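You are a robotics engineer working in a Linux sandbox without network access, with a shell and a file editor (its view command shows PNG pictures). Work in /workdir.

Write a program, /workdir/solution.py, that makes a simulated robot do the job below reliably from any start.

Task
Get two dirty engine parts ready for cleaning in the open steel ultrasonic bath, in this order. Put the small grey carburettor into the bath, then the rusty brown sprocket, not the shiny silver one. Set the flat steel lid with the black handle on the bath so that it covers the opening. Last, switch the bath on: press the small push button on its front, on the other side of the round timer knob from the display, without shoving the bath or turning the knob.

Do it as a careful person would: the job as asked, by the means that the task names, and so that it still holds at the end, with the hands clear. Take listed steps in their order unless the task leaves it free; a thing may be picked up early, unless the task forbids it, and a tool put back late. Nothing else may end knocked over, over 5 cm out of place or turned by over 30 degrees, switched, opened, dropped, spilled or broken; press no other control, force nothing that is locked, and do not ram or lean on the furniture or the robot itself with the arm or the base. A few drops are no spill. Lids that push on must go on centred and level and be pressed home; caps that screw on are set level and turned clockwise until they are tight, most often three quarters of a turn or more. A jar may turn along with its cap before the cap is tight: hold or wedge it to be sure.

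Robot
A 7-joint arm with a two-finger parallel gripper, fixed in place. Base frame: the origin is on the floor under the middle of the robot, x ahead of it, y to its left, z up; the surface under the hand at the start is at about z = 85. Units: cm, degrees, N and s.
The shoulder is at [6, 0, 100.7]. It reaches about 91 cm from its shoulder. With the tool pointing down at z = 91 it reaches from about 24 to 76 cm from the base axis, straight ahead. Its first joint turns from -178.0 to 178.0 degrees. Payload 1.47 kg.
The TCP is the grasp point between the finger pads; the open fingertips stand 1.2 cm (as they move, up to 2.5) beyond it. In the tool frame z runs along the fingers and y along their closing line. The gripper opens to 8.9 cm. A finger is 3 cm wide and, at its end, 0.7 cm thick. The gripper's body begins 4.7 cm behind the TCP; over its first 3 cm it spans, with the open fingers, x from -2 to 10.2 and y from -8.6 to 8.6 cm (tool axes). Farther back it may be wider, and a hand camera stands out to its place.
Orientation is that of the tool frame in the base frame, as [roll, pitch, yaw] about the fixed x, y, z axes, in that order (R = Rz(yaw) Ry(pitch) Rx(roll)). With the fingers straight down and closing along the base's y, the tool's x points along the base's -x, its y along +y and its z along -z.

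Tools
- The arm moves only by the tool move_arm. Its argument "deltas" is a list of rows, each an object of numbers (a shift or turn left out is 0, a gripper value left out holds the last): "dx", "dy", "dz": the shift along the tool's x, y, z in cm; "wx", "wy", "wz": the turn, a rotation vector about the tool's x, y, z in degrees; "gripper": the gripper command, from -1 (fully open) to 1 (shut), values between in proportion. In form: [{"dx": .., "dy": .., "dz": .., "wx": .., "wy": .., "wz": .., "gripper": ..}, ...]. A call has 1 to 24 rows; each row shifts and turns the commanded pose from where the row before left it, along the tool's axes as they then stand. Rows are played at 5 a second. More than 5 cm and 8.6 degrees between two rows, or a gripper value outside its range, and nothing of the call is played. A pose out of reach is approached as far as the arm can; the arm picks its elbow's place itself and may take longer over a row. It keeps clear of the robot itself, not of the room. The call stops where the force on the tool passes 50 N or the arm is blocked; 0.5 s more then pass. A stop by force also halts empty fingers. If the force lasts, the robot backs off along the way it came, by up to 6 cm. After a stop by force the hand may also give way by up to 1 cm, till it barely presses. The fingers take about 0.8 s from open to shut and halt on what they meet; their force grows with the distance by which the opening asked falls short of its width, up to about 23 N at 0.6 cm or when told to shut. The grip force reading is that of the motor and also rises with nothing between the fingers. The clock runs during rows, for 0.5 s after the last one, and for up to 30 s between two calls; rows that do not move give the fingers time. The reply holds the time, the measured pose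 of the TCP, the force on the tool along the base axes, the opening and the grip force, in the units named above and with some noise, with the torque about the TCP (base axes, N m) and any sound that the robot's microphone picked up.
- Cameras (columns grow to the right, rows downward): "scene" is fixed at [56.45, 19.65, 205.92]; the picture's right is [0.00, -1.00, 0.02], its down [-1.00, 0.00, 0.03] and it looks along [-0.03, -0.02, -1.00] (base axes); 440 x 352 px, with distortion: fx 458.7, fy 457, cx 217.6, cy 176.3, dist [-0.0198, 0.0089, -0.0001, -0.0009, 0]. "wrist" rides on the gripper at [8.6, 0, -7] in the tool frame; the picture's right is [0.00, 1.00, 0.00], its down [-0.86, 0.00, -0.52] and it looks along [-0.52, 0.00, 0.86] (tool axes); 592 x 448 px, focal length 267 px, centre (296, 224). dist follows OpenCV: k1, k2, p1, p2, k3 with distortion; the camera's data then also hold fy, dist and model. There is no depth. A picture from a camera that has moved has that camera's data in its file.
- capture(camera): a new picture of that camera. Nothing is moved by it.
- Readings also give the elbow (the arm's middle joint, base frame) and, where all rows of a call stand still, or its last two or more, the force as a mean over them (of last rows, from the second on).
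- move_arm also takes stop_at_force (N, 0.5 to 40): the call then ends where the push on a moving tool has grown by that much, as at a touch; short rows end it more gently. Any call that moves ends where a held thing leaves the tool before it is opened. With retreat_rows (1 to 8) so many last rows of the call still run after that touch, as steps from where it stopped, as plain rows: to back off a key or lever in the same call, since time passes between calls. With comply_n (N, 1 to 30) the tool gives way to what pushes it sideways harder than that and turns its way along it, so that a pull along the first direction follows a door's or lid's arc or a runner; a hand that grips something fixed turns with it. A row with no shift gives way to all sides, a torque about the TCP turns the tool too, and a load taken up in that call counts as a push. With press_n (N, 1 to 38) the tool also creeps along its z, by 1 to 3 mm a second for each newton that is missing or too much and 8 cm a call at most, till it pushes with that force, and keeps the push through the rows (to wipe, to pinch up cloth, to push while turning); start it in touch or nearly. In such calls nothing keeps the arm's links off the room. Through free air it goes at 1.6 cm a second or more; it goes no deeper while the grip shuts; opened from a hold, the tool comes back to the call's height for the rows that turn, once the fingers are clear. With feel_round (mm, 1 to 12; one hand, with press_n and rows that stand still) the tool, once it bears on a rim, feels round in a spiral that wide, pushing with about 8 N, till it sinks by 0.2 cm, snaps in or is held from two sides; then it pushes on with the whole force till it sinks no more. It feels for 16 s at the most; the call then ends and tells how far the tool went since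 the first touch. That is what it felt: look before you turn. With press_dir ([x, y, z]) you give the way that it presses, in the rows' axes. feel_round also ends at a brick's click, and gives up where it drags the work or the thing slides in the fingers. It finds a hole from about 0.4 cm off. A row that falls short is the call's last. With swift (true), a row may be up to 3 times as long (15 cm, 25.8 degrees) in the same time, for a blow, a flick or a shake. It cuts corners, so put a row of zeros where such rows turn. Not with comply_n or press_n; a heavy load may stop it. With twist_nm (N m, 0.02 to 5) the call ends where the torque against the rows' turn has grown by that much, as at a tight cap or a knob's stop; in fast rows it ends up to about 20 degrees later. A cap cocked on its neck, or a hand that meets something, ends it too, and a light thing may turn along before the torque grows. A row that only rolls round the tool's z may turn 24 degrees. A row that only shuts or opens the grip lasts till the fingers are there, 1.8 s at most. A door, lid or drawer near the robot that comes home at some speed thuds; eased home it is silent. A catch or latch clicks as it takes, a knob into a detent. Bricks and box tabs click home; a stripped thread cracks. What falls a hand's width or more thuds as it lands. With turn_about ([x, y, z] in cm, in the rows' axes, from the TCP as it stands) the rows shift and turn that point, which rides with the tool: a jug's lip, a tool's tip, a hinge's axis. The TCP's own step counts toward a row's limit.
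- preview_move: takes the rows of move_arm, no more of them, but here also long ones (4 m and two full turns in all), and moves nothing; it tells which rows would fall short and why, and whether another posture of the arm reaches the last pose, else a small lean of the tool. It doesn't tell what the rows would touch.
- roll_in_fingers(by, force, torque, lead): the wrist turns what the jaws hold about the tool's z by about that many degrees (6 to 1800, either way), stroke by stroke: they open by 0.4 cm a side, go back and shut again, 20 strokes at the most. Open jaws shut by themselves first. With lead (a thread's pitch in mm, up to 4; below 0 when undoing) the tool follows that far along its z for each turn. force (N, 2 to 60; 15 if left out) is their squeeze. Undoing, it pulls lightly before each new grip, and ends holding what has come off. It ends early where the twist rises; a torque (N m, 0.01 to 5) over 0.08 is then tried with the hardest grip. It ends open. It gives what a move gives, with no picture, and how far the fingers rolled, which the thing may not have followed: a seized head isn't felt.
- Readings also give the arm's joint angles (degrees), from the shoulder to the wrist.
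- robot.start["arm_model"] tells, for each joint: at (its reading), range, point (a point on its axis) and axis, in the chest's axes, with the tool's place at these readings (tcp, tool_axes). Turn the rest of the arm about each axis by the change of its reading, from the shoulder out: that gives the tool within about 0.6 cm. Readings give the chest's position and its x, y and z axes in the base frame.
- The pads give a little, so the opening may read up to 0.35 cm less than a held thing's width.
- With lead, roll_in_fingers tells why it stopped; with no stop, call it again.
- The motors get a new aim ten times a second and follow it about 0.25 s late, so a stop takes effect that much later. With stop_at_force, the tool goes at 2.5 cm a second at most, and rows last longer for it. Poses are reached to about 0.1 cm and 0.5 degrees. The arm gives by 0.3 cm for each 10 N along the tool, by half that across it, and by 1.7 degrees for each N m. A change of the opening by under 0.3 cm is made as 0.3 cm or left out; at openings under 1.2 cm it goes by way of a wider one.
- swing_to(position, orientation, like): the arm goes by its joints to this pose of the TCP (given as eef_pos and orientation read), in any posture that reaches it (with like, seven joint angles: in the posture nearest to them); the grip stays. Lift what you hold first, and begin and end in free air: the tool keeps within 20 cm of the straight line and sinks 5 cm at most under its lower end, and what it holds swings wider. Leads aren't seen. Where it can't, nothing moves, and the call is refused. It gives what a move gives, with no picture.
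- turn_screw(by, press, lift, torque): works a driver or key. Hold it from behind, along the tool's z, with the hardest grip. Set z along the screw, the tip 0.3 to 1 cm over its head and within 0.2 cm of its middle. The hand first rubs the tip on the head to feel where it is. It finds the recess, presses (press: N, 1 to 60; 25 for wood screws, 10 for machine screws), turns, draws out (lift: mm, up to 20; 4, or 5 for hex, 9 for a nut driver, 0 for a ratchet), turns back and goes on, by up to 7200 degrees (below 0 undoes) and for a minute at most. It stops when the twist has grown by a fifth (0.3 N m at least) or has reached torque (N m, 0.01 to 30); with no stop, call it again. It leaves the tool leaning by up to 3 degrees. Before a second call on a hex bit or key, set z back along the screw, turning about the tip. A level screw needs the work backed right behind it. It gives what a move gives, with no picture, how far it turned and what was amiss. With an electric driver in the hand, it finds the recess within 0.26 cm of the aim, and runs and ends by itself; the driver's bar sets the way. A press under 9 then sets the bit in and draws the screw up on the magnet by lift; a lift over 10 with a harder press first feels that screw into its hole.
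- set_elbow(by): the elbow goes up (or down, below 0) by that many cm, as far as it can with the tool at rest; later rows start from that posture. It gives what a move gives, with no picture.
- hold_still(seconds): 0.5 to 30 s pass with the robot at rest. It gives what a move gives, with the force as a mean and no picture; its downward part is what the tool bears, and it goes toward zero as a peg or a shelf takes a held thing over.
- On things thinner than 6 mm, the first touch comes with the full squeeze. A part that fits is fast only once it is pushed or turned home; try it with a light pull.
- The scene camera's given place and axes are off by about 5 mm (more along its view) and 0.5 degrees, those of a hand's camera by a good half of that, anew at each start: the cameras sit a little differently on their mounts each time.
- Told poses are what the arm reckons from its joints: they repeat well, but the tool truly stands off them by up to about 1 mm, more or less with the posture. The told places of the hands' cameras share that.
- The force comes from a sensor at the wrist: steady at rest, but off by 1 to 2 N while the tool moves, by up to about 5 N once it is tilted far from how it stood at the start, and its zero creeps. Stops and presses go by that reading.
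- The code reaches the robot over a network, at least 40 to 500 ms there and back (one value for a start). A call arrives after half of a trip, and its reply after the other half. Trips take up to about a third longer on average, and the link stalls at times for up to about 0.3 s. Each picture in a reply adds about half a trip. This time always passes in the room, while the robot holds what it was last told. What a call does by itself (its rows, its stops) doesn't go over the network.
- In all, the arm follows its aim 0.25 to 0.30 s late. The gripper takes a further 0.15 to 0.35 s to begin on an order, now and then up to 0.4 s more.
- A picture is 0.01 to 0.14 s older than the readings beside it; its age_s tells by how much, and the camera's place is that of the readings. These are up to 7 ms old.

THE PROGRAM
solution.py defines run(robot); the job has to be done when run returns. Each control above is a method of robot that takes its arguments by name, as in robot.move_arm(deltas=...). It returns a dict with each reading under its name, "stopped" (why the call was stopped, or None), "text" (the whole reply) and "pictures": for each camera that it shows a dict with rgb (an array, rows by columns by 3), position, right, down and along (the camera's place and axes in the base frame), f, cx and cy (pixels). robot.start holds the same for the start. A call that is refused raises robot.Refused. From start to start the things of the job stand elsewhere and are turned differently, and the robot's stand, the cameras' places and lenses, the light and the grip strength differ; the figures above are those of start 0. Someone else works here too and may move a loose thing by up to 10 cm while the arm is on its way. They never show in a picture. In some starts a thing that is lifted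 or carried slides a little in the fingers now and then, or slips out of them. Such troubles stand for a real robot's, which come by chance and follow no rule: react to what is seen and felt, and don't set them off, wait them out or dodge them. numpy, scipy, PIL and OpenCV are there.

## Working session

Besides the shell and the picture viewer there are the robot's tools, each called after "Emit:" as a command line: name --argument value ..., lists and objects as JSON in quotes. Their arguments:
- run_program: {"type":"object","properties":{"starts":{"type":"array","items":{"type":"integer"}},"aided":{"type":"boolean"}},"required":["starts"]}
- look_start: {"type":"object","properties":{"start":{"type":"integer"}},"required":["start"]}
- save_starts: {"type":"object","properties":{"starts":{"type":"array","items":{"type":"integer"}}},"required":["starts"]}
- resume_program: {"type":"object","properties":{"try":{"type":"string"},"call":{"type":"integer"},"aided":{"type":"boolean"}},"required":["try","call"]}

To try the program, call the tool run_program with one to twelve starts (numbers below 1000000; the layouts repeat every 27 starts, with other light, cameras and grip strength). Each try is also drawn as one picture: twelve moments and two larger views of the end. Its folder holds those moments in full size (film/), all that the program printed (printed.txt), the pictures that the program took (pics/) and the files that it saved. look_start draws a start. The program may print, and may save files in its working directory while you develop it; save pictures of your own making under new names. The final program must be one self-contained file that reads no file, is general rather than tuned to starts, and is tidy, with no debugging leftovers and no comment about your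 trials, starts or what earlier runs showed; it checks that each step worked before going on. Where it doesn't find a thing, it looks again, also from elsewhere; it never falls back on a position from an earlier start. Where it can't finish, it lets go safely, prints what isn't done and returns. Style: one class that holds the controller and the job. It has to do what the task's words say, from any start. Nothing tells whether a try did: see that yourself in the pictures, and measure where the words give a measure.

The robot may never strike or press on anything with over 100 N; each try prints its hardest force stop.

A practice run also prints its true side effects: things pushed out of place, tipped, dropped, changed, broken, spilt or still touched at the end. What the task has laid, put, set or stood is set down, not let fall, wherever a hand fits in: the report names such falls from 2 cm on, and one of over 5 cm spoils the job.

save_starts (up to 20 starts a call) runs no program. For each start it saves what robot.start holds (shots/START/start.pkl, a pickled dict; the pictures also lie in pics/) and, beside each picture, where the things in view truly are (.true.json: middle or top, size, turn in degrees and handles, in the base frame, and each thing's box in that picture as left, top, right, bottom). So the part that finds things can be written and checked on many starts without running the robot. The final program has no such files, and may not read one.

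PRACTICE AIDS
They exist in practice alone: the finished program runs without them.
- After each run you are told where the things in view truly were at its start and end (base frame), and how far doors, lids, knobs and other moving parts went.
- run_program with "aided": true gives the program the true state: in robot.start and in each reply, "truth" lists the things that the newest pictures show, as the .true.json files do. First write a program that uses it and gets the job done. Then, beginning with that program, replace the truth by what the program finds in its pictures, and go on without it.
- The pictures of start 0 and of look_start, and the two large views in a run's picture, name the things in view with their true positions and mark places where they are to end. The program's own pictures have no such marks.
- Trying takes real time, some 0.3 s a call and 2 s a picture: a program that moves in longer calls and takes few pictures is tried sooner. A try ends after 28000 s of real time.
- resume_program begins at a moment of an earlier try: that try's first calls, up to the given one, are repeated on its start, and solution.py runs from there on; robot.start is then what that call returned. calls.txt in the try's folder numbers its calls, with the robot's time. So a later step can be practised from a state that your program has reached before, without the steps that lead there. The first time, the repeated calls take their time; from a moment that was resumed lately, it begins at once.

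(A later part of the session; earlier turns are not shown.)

```bash
cd /workdir && cat build.sh && cat src/a_head.py && cat src/b_ctrl.py
```

```text
cd /workdir; cat src/a_head.py src/b_ctrl.py src/${1:-c_vision}.py src/d_job.py > solution.py
"""Load an ultrasonic bath with a carburettor and a sprocket, cover it and switch it on.

Lengths are in cm and angles in degrees, in the robot's base frame.

A pose of the tool is (x, y, z, heading, pitch, lean). With the last three at
zero the fingers point down and the hand camera stands toward +x. The heading
turns the hand about the vertical, the pitch tips the fingers toward the
camera's side and the lean tips them to its left, along their closing line.

The place of a thing is (x, y, z, yaw), with z at its foot. The bath's own x
runs to the right along its front and its y from the front to the back.
"""
import functools
import itertools
from collections import namedtuple

import cv2
import numpy as np
from scipy.spatial.transform import Rotation

# The arm and the hand.
ARM_SPAN = 64.7          # shoulder to wrist, all but stretched
WRIST_BACK = 24.7        # the wrist behind the TCP
WRIST_ASIDE = 7.6        # and beside the tool's axis
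WRIST_GIRTH = 6.5
FULL_OPENING = 8.9
EYE = np.array([8.6, 0.0, -7.0])

# The things, with heights above their feet.
BENCH = 85.0
RIM = 18.0
RIM_HALF = (13.6, 8.9)
TANK_HALF = (10.8, 6.0)
TANK_FLOOR = 6.0
PANEL = 8.8              # the bath's front, from its middle
LID_HALF = (13.1, 8.4)
LID_TOP = 0.5
HANDLE = 2.65
CAP_WIDTH = 2.8
SPROCKET_RADIUS = 3.05


class Setback(Exception):
    """A step did not work out."""


def wrap(angle, period=360.0):
    return (angle + period / 2) % period - period / 2


def along(yaw):
    return np.array([np.cos(np.radians(yaw)), np.sin(np.radians(yaw)), 0.0])


def spin(yaw):
    return np.column_stack([along(yaw), along(yaw + 90), [0, 0, 1]])


def to_base(place, points):
    return np.asarray(points, float) @ spin(place[3]).T + place[:3]


def to_own(place, points):
    return (np.asarray(points, float) - place[:3]) @ spin(place[3])


def axes(poses):
    """The tool's axes, as matrix columns, at one pose or at many."""
    poses = np.asarray(poses, float)
    angles = np.stack([180 + poses[..., 5], -poses[..., 4], poses[..., 3]], -1)
    return Rotation.from_euler('xyz', angles, degrees=True).as_matrix()


def pose_at(point, heading, pitch=0.0, lean=0.0, tool_point=(0, 0, 0)):
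    """The pose that brings a point of the tool's frame to a point of the room."""
    pose = np.array([*point, heading, pitch, lean], float)
    pose[:3] -= axes(pose) @ np.asarray(tool_point, float)
    return pose


def shifted(pose, shift):
    return pose + np.r_[shift, 0, 0, 0]


def raised(pose, height):
    return shifted(pose, [0, 0, height])


def fingertip(opening):
    """How far the fingertips stand beyond the TCP; their links swing on an arc."""
    return np.sqrt(5.5 ** 2 - (opening / 2 - 0.9) ** 2) - 3.0


def lattice(xs, ys, zs):
    return np.array(list(itertools.product(xs, ys, zs)), float)


def circle(radius, count=12):
    return np.array([radius * along(angle) for angle in np.arange(count) * 360 / count])


# What the hand has to keep clear of: boxes (low corner, high corner) in each thing's own frame.
BOXES = {name: np.array(boxes, float) for name, boxes in {
    'bath': [[(-13.6, -8.9, 0), (13.6, 8.9, TANK_FLOOR)], [(2, -10.8, 1.9), (4.6, -8, 4.5)],
             [(-13.6, -8.9, 0), (-10.8, 8.9, RIM)], [(10.8, -8.9, 0), (13.6, 8.9, RIM)],
             [(-13.6, -8.9, 0), (13.6, -6, RIM)], [(-13.6, 6, 0), (13.6, 8.9, RIM)]],
    'carburettor': [[(-2.2, -2.4, 0), (2.2, 2.4, 4.6)], [(-3.55, -1.8, 2), (-2.3, 1.8, 5.0)],
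                    [(-3.55, -1.3, 2), (-2.3, 1.3, 5.65)], [(2.3, -3, 2.9), (3.55, 3, 4.8)],
                    [(2.3, -1.4, 2), (2.9, 1.4, 5.75)], [(-2.3, -0.9, 2), (2.3, 0.9, 5.25)],
                    [(-0.85, -0.85, 0), (0.85, 0.85, 8.6)]],
    'sprocket': [[(-2.2, -2.2, 0), (2.2, 2.2, 0.6)]],
    'lid': [[(-13.1, -8.4, 0), (13.1, 8.4, LID_TOP)], [(-4.5, -0.5, 0), (4.5, 0.5, 3.1)]]}.items()}

# Points on the things that are carried.
OUTLINES = {
    'carburettor': np.vstack([lattice([-2, 2], [-2, 2], [0.3]), lattice([-3.55], [-1.8, 1.8], [2.3, 5]),
                              lattice([2.3, 3.55], [-3, 3], [3.8]), lattice([2.9], [0], [2, 5.7])]),
    'sprocket': circle(SPROCKET_RADIUS) + [0, 0, 0.3],
    'lid': lattice(np.linspace(-1, 1, 9) * LID_HALF[0], np.linspace(-1, 1, 7) * LID_HALF[1], [0])}

# A thing in the fingers: its place and the tool's pose as it was taken, the opening under
# which it is gone, and its outline in the tool's frame.
Held = namedtuple('Held', 'name place pose narrowest outline')


class BathJob:
    """The arm's controller, its eyes and the job."""

    def __init__(self, robot):
        self.robot = robot
        start = robot.start
        self.shoulder = np.add(start['chest position'], start['arm_model']['point'][0])
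        self.places = {}         # where each thing was last seen or put
        self.held = None         # the thing in the fingers
        self.trail = []          # the poses passed since the hand left free air
        self.read(start)

    # ------------------------------------------------------------ geometry

    def bearing(self, point):
        """The direction of a point, seen from the shoulder."""
        offset = np.asarray(point)[..., :2] - self.shoulder[:2]
        return np.degrees(np.arctan2(offset[..., 1], offset[..., 0]))

    def radius(self, point):
        return np.linalg.norm(np.asarray(point)[..., :2] - self.shoulder[:2], axis=-1)

    def wrist(self, poses):
        """The wrist's place and the last joint's angle, with the elbow up."""
        frames = axes(poses)
        hub = poses[..., :3] - WRIST_BACK * frames[..., 2]
        inward = np.einsum('...i,...ij->...j', self.shoulder - hub, frames[..., :2])
        inward /= np.linalg.norm(inward, axis=-1, keepdims=True)
        wrist = hub + WRIST_ASIDE * np.einsum('...ij,...j->...i', frames[..., :2], inward)
        return wrist, np.degrees(np.arctan2(inward[..., 1], -inward[..., 0]))

    def slack(self, poses):
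        """The reach to spare at the worst of these poses; below zero it is not reached."""
        wrist, roll = self.wrist(np.atleast_2d(poses))
        span = np.linalg.norm(wrist - self.shoulder, axis=-1)
        return min(np.min(ARM_SPAN - span), np.min(span - 23),
                   np.min(self.radius(wrist) - 9), np.min(160 - np.abs(roll)) / 5)

    @staticmethod
    @functools.lru_cache
    def hand_outline(opening):
        """Points on the fingers, their links, the body, the housings and the flange."""
        half, tip = opening / 2, fingertip(opening)
        knuckle = [np.interp(opening, [0, 2.9, 6.2, 8.9], values)
                   for values in ([5.2, 6.5, 7.85, 8.7], [-3.7, -4.5, -5.7, -6.8])]
        link = np.linspace([half + 1.7, tip - 4.6], knuckle, 8)
        side = [lattice([-1.55, -0.5, 0.5, 1.55], [half, half + 0.7], [tip]),
                lattice([-1.55, 1.55], [half + 1.3], tip - np.array([1, 2.5, 4.2])),
                *(lattice([-0.7, 0.7], [y], [z]) for y, z in link)]
        parts = side + [points * [1, -1, 1] for points in side]
        for x, z in np.linspace([2.3, -4.8], [3.8, -15.6], 8):
            parts.append(lattice([-x, 0, x], [-5.1, -2, 2, 5.1], [z]))
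        housings = [np.linspace([7.4, -7.9], [9.7, -6.6], 5), [[10.8, -8.6], [8.6, -9.9], [6, -10.6]],
                    np.linspace([-5.42, -8.15], [-5.42, -12], 10), [[-4.2, -8.15]]]
        parts += [lattice([x], [-1.5, 1.5], [z]) for x, z in np.vstack(housings)]
        for z, angle in itertools.product([-17, -21, -25], range(0, 360, 45)):
            parts.append([5 * along(angle) + [0, 0, z]])
        return np.vstack(parts)

    def clearance(self, poses, opening=None, load=None, only=None, skip=None):
        """The least gap between the known things and the hand, with a load's outline if given."""
        poses = np.atleast_2d(poses)
        outline = self.hand_outline(round(self.opening if opening is None else opening, 1))
        if load is not None:
            outline = np.vstack([outline, load])
        points = outline @ axes(poses).transpose(0, 2, 1) + poses[:, None, :3]
        points = np.concatenate([points, self.wrist(poses)[0][:, None]], axis=1)
        girth = np.r_[np.zeros(len(outline)), WRIST_GIRTH]
        gap = np.inf
        for name, place in self.places.items():
            if name == skip or only not in (None, name):
                continue
            own = to_own(place, points)
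            for low, high in BOXES[name]:
                beyond = np.maximum(low - own, own - high)
                distance = np.linalg.norm(np.maximum(beyond, 0), axis=-1) + np.minimum(beyond.max(-1), 0)
                gap = min(gap, np.min(distance - girth))
        return gap

    def path(self, stations, arc=False):
        """Closely spaced poses through the stations, straight or in arcs round the shoulder.

        The heading turns the way round that keeps the last joint off its limit.
        """
        stations = np.array(stations, float)
        bearings = self.bearing(stations)
        stations[:, 3] = bearings + wrap(stations[:, 3] - bearings)
        poses = [stations[:1]]
        for a, b in zip(stations, stations[1:]):
            count = 2 + int(max(np.linalg.norm(b[:3] - a[:3]) / 1.5, np.abs(b[3:] - a[3:]).max() / 4))
            leg = np.linspace(a, b, count)
            if arc:
                turn = np.radians(np.linspace(self.bearing(a), self.bearing(b), count))
                radius = np.linspace(self.radius(a), self.radius(b), count)
                leg[:, :2] = self.shoulder[:2] + radius[:, None] * np.c_[np.cos(turn), np.sin(turn)]
            poses.append(leg[1:])
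        return np.vstack(poses)

    def route(self, start, goal):
        """A free way between two poses: direct, or else by way of two higher ones."""
        load = self.held.outline if self.held else None
        ends = [(min(2.0, self.clearance(end, load=load) - 0.15), min(0.4, self.slack(end) - 0.05))
                for end in (start, goal)]

        def free(a, b, gap, spare):
            poses = self.path([a, b], arc=True)
            return self.slack(poses) >= spare and self.clearance(poses, load=load) >= gap

        def outlets(pose, gap, spare):
            sidesteps = [(0, 0), (-8, 0), *itertools.product([4, 9, 16, 26], [0, -45, 45, -85, 85])]
            for (distance, side), height in itertools.product(sidesteps, [0, 110, 116, 122]):
                via = shifted(pose, -distance * along(self.bearing(pose) + side))
                via[2] = max(pose[2], height)
                if height > pose[2] or height == 0:
                    yield via, functools.lru_cache(functools.partial(free, pose, via, gap, spare))

        loosest = np.min(ends, axis=0)
        if free(start, goal, *loosest):
            return self.path([start, goal], arc=True)
        pairs = list(itertools.product(outlets(start, *ends[0]), outlets(goal, *ends[1])))
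        ways = np.array([[start, first[0], last[0], goal] for first, last in pairs])
        lengths = np.linalg.norm(np.diff(ways[..., :3], axis=1), axis=2).sum(1)
        tries = 0
        for index in np.argsort(lengths, kind='stable'):
            (first, first_free), (last, last_free) = pairs[index]
            if first_free() and last_free():
                if free(first, last, *loosest):
                    return self.path(ways[index], arc=True)
                tries += 1
        raise Setback('no free way for the arm')

    # ---------------------------------------------------------- controller

    def read(self, reply):
        roll, pitch, yaw = reply['orientation']
        self.pose = np.array([*reply['eef_pos'], yaw, -pitch, wrap(roll - 180)])
        self.opening = reply['width']
        self.reply = reply
        return reply

    def follow(self, poses, step=4.0, turn=8.0, **options):
        """Play a path, by at most `step` cm and `turn` degrees a row; tell why it stopped."""
        moves = np.diff(poses, axis=0)
        effort = np.r_[0, np.cumsum(1e-6 + np.maximum(
            np.linalg.norm(moves[:, :3], axis=1) / step, np.abs(moves[:, 3:]).sum(1) / turn))]
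        ramp = [0.25, 0.5, 0.75] if step > 1 else []
        pace = np.r_[ramp, np.ones(int(max(0, np.ceil(effort[-1] - 2 * sum(ramp))))), ramp[::-1]]
        marks = np.r_[0, np.cumsum(pace)] / pace.sum() * effort[-1]
        aims = np.column_stack([np.interp(marks, effort, column) for column in poses.T])
        frames = axes(aims)
        shifts = np.einsum('nij,ni->nj', frames[:-1], np.diff(aims[:, :3], axis=0))
        turns = Rotation.from_matrix(frames[:-1].transpose(0, 2, 1) @ frames[1:]).as_rotvec(degrees=True)
        rows = [dict(zip(('dx', 'dy', 'dz', 'wx', 'wy', 'wz'), map(float, row)))
                for row in np.hstack([shifts, turns])]
        for chunk in np.array_split(np.arange(len(rows)), -(-len(rows) // 24)):
            reply = self.read(self.robot.move_arm(deltas=[rows[i] for i in chunk], **options))
            self.log('follow', aims[chunk[-1] + 1], '->', self.pose, reply['wrist_force'], self.opening, reply['joint angles'], reply['stopped'], reply['time_s'])  # DEV
            passed = aims[chunk[0]:chunk[-1] + 2]
            self.trail += [*passed[:np.argmin(np.abs(wrap(passed - self.pose)).sum(1))], self.pose]
            self.check_hold()
            if reply['stopped']:
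                return reply['stopped']
            if not self.is_at(passed[-1], 1.0):
                raise Setback('the arm fell short of its aim')
        return None

    def is_at(self, pose, tolerance):
        return (np.linalg.norm(self.pose[:3] - pose[:3]) < tolerance
                and np.abs(wrap(self.pose[3:] - pose[3:])).max() < 4 * tolerance)

    def move(self, *stations, **options):
        """Go straight through the stations; nothing should be in the way."""
        stopped = self.follow(self.path([self.pose, *stations]), **options)
        if stopped:
            raise Setback('the arm was stopped: ' + stopped)

    def travel(self, goal):
        """Go to a pose through free air."""
        gentle = dict(step=3.0, turn=6.0) if self.held else {}
        try:
            stopped = self.follow(self.route(self.pose, goal), **gentle)
        finally:
            self.trail = []
        if stopped:
            raise Setback('the arm was stopped: ' + stopped)

    def feel(self, *stations, force=3.0, step=0.2):
        """Creep through the stations; tell whether a touch ended it."""
        return bool(self.follow(self.path([self.pose, *stations]), step=step, turn=1.5, stop_at_force=force))

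    def swing(self, pose):
        """Go to a pose by the joints, into the posture with the elbow upright."""
        like = [self.bearing(pose), 0, 0, 80, 0, 100, -self.wrist(pose)[1]]
        self.read(self.robot.swing_to(
            position=pose[:3].tolist(), like=[float(angle) for angle in like],
            orientation=[float(wrap(180 + pose[5])), float(-pose[4]), float(wrap(pose[3]))]))
        self.log('swing', pose, self.reply['joint angles'])  # DEV

    def set_opening(self, opening):
        command = float(np.clip(1 - 2 * opening / FULL_OPENING, -1, 1))
        self.read(self.robot.move_arm(deltas=[{'gripper': command}]))
        self.log('opening', opening, self.opening, self.reply['gripper_force'], self.reply['wrist_force'], self.pose)  # DEV

    def grasp(self, name, narrowest, widest):
        """Shut the fingers on a thing and check its width."""
        self.set_opening(max(0.0, narrowest - 0.5))
        if not narrowest < self.opening < widest:
            raise Setback(f'the fingers did not get the {name}')
        place = self.places.pop(name)
        outline = (to_base(place, OUTLINES[name]) - self.pose[:3]) @ axes(self.pose)
        self.held = Held(name, place, self.pose, narrowest, outline)

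    def check_hold(self):
        if self.held and self.opening < self.held.narrowest:
            name, self.held = self.held.name, None
            raise Setback(f'the {name} slipped out of the fingers')

    def release(self, opening):
        self.held = None
        self.set_opening(opening)

    def log(self, *a):  # DEV
        with np.printoptions(precision=2, suppress=True, linewidth=200), open('log.txt', 'a') as f:  # DEV
            print(*a, file=f)  # DEV
```

```bash
cd /workdir && cat src/c_truth.py && cat src/d_job.py
```

```text
    # -------------------------------------------------------------- vision
    NAMES = {'bath': 'ultrasonic bath', 'lid': 'bath lid', 'sprocket': 'worn drive sprocket', 'carburettor': 'carburettor'}

    def picture(self, camera, tag=''):
        reply = self.robot.capture(camera=camera)
        self.truth = reply.get('truth') or []
        self.n = getattr(self, 'n', 0) + 1
        import pickle
        pickle.dump((dict(reply['pictures'][camera]), self.pose, self.opening, self.truth), open(f'p{self.n:02d}_{tag}.pkl', 'wb'))
        self.log('pic', self.n, tag, [(t['name'], t['centre'], t.get('yaw'), t.get('tilt')) for t in self.truth if t['name'] in self.NAMES.values()])
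        return reply['pictures'][camera]

    def from_truth(self, name):
        for t in self.truth:
            if t['name'] == self.NAMES[name]:
                self.places[name] = np.array([*t['centre'][:2], t['foot_top_z'][0], t['yaw']], float)
                return self.places[name]

    def survey(self):
        self.truth = self.robot.start['truth']
        for name in self.NAMES:
            self.from_truth(name)

    def measure(self, name, tag=''):
        self.picture('wrist', name + tag)
        place = self.from_truth(name)
        if place is None:
            raise Setback('not seen ' + name)
        return place

    # ------------------------------------------------------------- the job

    def look_pose(self, point, distance):
        """A free pose from which the hand camera looks down on a point."""
        bearing = self.bearing(point)
        for farther, pitch, side in itertools.product([0, 5, 10], [20, 30, 10, 40, 0, 50], [0, 30, -30]):
            sight = np.array([-0.4, 0, 0.92]) * (distance + farther)
            pose = pose_at(point, bearing + side, pitch, tool_point=EYE + sight)
            if self.slack(pose) > 0.5 and self.clearance(pose, FULL_OPENING) > 2.5:
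                return pose
        raise Setback('no place to look from')

    def look_at_bath(self):
        bath = self.places['bath']
        self.travel(self.look_pose(to_base(bath, [0, -3, RIM]), 24))
        return self.measure('bath')

    def best_grasp(self, name, options, opening):
        """Of (merit, pose) pairs, the best that is reachable and free, and the pose before it."""
        best = None
        for merit, pose in sorted(options, key=lambda option: -option[0]):
            if best and best[0] >= merit + 9:
                break
            for way in (np.array([0, 0, 1.0]), -axes(pose)[:, 2]):
                before = shifted(pose, 8 * way)
                poses = self.path([before, pose])
                slack = self.slack(poses)
                gap = self.clearance(poses, opening, skip=name) if slack > 0 else 0
                score = merit + min(slack, 3) + 3 * min(gap, 2)
                if gap > 0.5 and (best is None or score > best[0]):
                    best = score, pose, before
        if best is None:
            raise Setback(f'no way to grasp the {name}')
        return best[1:]

    def approach(self, name, height, options, opening):
        """Find a thing and stand before it, until a last look agrees; give the grasp's pose."""
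        self.travel(self.look_pose(to_base(self.places[name], [0, 0, height]), 26))
        self.set_opening(FULL_OPENING)
        place = self.measure(name, '_look')
        for _ in range(4):
            grasp, before = self.best_grasp(name, options(place), opening)
            self.set_opening(opening)
            self.travel(before)
            former, place = place, self.measure(name, '_near')
            turn = wrap(place[3] - former[3], 180)
            if np.linalg.norm(place[:2] - former[:2]) < 1.0 and abs(turn) < 10:
                point = place[:3] + spin(turn) @ (grasp[:3] - former[:3])
                return np.r_[point, grasp[3:] + [turn, 0, 0]]
        raise Setback(f'the {name} does not stay in place')

    def least_tilt(self, pose_for, low, high, spare=0.3):
        """The least tilt within bounds at which the arm reaches a pose."""
        for tilt in np.arange(low, high + 0.1, 0.5):
            if self.slack(pose_for(tilt)) > spare:
                return tilt
        raise Setback('the bath is out of reach')

    def in_tank(self, point, tool_point, pitch, lean=0.0, turn=0.0, spare=0.3):
        """The pose that brings a point of the tool to (x, y, height over the tank's floor).

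        The x and the lean count toward the carburettor's end. The pitch grows until the arm reaches.
        """
        bath = self.places['bath']
        aim = to_base(bath, [self.end * point[0], point[1], TANK_FLOOR + point[2]])

        def pose(tilt):
            return pose_at(aim, bath[3] + 90 + turn, tilt, -self.end * lean, tool_point)

        return pose(self.least_tilt(pose, pitch, 48, spare))

    def load_carburettor(self):
        bath = self.places['bath']
        self.end = 1.0 if to_own(bath, self.shoulder)[0] < 0 else -1.0
        opening = 4.6
        tip = np.array([-0.2, 0, fingertip(CAP_WIDTH)])
        least = self.in_tank([6.0, -1.2, 5.8], tip, 12, 6)[4]

        def options(place):
            for side, extra in itertools.product(range(0, 360, 15), [0, 5, 10, 16, -5, -10]):
                pitch = least + extra
                for height in np.arange(5.8, 6.7, 0.2):
                    point = to_base(place, [0, 0, height]) + np.tan(np.radians(pitch)) * (6.8 - height) * along(place[3] + side)
                    pose = pose_at(point, place[3] + side, pitch, tool_point=tip)
                    if min(self.clearance(pose, width, only='carburettor') for width in (opening, CAP_WIDTH)) > 0.1:
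                        yield -0.05 * abs(wrap(side, 180)) - 5 * height - max(0.15 * extra, -0.6 * extra), pose
                        break

        grasp = self.approach('carburettor', 4, options, opening)
        self.move(self.pose + 0.55 * wrap(grasp - self.pose))
        if self.feel(grasp, force=4, step=0.4):
            raise Setback('the fingers met something above the carburettor')
        self.picture('wrist', 'carb_around')
        self.grasp('carburettor', 1.9, 3.6)
        self.move(raised(self.pose, 4), step=1.5)
        self.picture('wrist', 'carb_held')
        foot = (self.held.place[:3] - grasp[:3]) @ axes(grasp)
        choices = []
        for x, y, turn, lean in itertools.product([6.8, 6.4, 6.0, 5.6], [-1.2, -0.6, 0], [0, -12, 12], [6, 9]):
            pose = self.in_tank([x, y, 0.4], foot, max(grasp[4] - 4, 12), lean, turn)
            gap = min(self.clearance(raised(pose, 0.3), 4.0, self.held.outline), 0.45)
            choices.append((5 * gap + x - 0.3 * y - 0.02 * abs(turn) - 0.1 * lean - 0.3 * max(0, pose[4] - grasp[4]),
                            x, y, pose[4], lean, turn, gap))
        self.log('choice', np.array(max(choices)), 'grasp', grasp, 'side', wrap(grasp[3] - self.held.place[3]), 'foot', foot)
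        _, x, y, pitch, lean, turn, _ = max(choices)
        way = [self.in_tank([across, back, lift], foot, pitch, tilt, turn)
               for across, back, lift, tilt in [(4, 0.3, 14.5, 0), (4.5, 0, 9, 0), (x - 0.6, y, 3.5, 3), (x, y, 1.5, lean), (x, y, -0.6, lean)]]
        self.log('way', self.clearance(self.path(way[:-1]), load=self.held.outline))
        self.travel(way[0])
        self.picture('wrist', 'carb_over')
        if self.feel(*way[1:3], force=4, step=0.5):
            raise Setback('the carburettor met the tank')
        touched = self.feel(*way[3:], force=2.5, step=0.15)
        self.log('touched', touched, self.pose - raised(way[-1], 0.6))
        self.picture('wrist', 'carb_down')
        yaw = self.pose[3] + self.held.place[3] - grasp[3]
        self.release(4.0)
        self.move(raised(self.pose, 3), way[1], step=1.0)
        self.picture('wrist', 'carb_after')
        self.places['carburettor'] = np.r_[to_base(bath, [x * self.end, y, TANK_FLOOR]), yaw]

    def load_sprocket(self):
        opening = 7.8
        middle = np.array([-0.8, 0, fingertip(2 * SPROCKET_RADIUS) - 0.3])

        def options(place):
            return [(-abs(side) / 60, pose_at(to_base(place, [0, 0, 0.3]), self.bearing(place) + side, tool_point=middle))
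                    for side in range(-150, 151, 15)]

        grasp = self.approach('sprocket', 0.5, options, opening)
        self.move(raised(grasp, 1.0))
        self.picture('wrist', 'spr_around')
        if not self.feel(raised(grasp, -1.5), force=2.5, step=0.12):
            raise Setback('the fingers did not find the bench')
        self.log('touched', self.pose - grasp)
        self.move(raised(self.pose, fingertip(2 * SPROCKET_RADIUS) - fingertip(opening)))
        self.grasp('sprocket', 5.4, 6.6)
        self.move(raised(self.pose, 4), step=1.5)
        self.picture('wrist', 'spr_held')
        edge = middle + [SPROCKET_RADIUS, 0, 0.3]

        choices = []
        for y, (x, lean), pitch in itertools.product([5.85, 2.6], [(-2.2, 0), (-1.5, 7)], [14, 16, 17, 18]):
            for lift in np.arange(1.6, 6.5, 0.15):
                pose = self.in_tank([x, y, lift], edge, pitch, lean, spare=0.1)
                if self.clearance(pose, load=self.held.outline) > 0.03:
                    choices.append(((pose[:3] + axes(pose) @ middle)[2] + 0.04 * lean, x, y, lift, pose[4], lean))
                    break
        self.log('choice', np.array(min(choices)))
        _, x, y, lift, pitch, lean = min(choices)
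        way = [self.in_tank([x, min(y, back), height], edge, pitch, lean)
               for back, height in [(3, 17.5), (3.5, 12), (5.0, 8)]]
        self.travel(way[0])
        self.picture('wrist', 'spr_over')
        if self.feel(*way[1:], force=4, step=0.5):
            raise Setback('the sprocket met the tank')
        if y > 5:
            if self.feel(self.in_tank([x, 6.5, 8], edge, pitch, lean), force=2, step=0.1):
                y = to_own(self.places['bath'], self.pose[:3] + axes(self.pose) @ edge)[1] - 0.15
            self.log('touched wall', y + 0.15)
        down = [self.in_tank([x, y, height], edge, pitch, lean, spare=0.1) for height in (8, 6, lift + 1, lift, lift - 1.2)]
        self.move(down[0], step=0.3)
        touched = self.feel(*down[1:], force=3, step=0.15)
        self.log('touched', touched, self.pose - down[-2], 'middle', self.pose[:3] + axes(self.pose) @ middle)
        self.picture('wrist', 'spr_down')
        self.release(6.9)
        self.move(*down[1::-1], *way[::-1], step=1.2)
        self.picture('wrist', 'spr_after')

    def cover(self):
        opening = 3.0
        pinch = (0, 0, fingertip(1.0) - 1.0)

        def on_bath(lean, lift=0.0):
            bath = self.places['bath']
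            point = to_base(bath, [0, 0, RIM + HANDLE + lift])
            return pose_at(point, bath[3] + 90 - 90 * np.sign(lean), 0, lean, pinch)

        least = self.least_tilt(lambda tilt: on_bath(tilt, 2.5), 10, 40)

        def options(place):
            return [(-0.2 * extra, pose_at(to_base(place, [0, 0, HANDLE]), place[3] + side, 0, sign * (least + extra), pinch))
                    for side, sign, extra in itertools.product([0, 180], [1, -1], [0, 4, 8])]

        grasp = self.approach('lid', 2, options, opening)
        self.move(self.pose + 0.7 * wrap(grasp - self.pose))
        if self.feel(grasp, force=4, step=0.3):
            raise Setback('the fingers met something above the handle')
        self.picture('wrist', 'lid_around')
        self.grasp('lid', 0.4, 1.5)
        self.move(raised(self.pose, 4), step=1.5)
        self.picture('wrist', 'lid_held')
        lean = grasp[5]
        self.travel(on_bath(lean, 2.5))
        self.picture('wrist', 'lid_over')
        touched = self.feel(on_bath(lean, -1.5), force=3.5, step=0.15)
        self.log('touched', touched, self.pose - on_bath(lean))
        self.release(2.6)
        self.move(shifted(self.pose, -7 * axes(self.pose)[:, 2]), step=1.5)
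        self.places['lid'] = np.r_[to_base(self.places['bath'], [0, 0, RIM]), self.places['bath'][3]]
        self.set_opening(FULL_OPENING)
        self.look_at_bath()

    def switch_on(self):
        bath = self.places['bath']
        button = to_base(bath, [9.5, -PANEL - 0.4, 2.6])
        inward = along(bath[3] + 90)
        press = pose_at(button, bath[3], 0, 48, (0, -0.7, fingertip(0)))
        self.travel(shifted(press, -7 * inward + [0, 0, 4]))
        self.picture('wrist', 'panel')
        self.set_opening(0)
        self.move(shifted(press, -1.0 * inward))
        touched = self.feel(shifted(press, 1.0 * inward), force=6, step=0.08)
        self.log('touched', touched, self.pose - press, self.reply.get('heard'), list(self.reply))
        self.move(shifted(press, -7 * inward + [0, 0, 4]))
        self.set_opening(FULL_OPENING)
        self.picture('wrist', 'panel_after')

    def run(self):
        self.survey()
        bearing = np.clip(self.bearing(self.pose), -60, 60)
        self.swing(pose_at(self.shoulder + 36 * along(bearing) + [0, 0, 26], bearing))
        self.picture('wrist', 'park')
        for step in (self.load_carburettor, self.load_sprocket, self.cover, self.switch_on):
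            for attempt in range(3):
                try:
                    if step != self.switch_on:
                        self.set_opening(FULL_OPENING)
                        self.look_at_bath()
                    step()
                    break
                except Setback as setback:
                    print(step.__name__, setback, self.reply['time_s'])
                    self.log('SETBACK', setback)
                    if self.held:
                        return
                    self.picture('wrist', 'setback')
                    self.set_opening(min(8.9, self.opening + 2.5))
                    if self.trail:
                        self.move(*self.trail[::-1], step=1.5)
                    self.picture('scene', 'setback')
                    print([(t['name'], t['centre'], t.get('tilt')) for t in self.truth if t['name'] in self.NAMES.values() and t['name'][0] != 'u'])
                    if any(t.get('tilt', 0) > 20 for t in self.truth if t['name'] == 'carburettor') and step == self.load_carburettor:
                        self.from_truth('carburettor')
                        c = self.places['carburettor']; c[2] = 85
                        b = self.bearing(c)
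                        for side, pitch in [(0, 20), (70, 0), (-70, 0)]:
                            try:
                                self.set_opening(FULL_OPENING)
                                self.travel(pose_at(c[:3] + [0, 0, 3], b + side, pitch, tool_point=EYE + np.array([-0.4, 0, 0.92]) * 26))
                                self.picture('wrist', 'carb_lying')
                            except Setback as e:
                                print(e)
                        return
                    for name in ('carburettor', 'sprocket', 'lid'):
                        self.from_truth(name)
            else:
                return


def run(robot):
    BathJob(robot).run()
```

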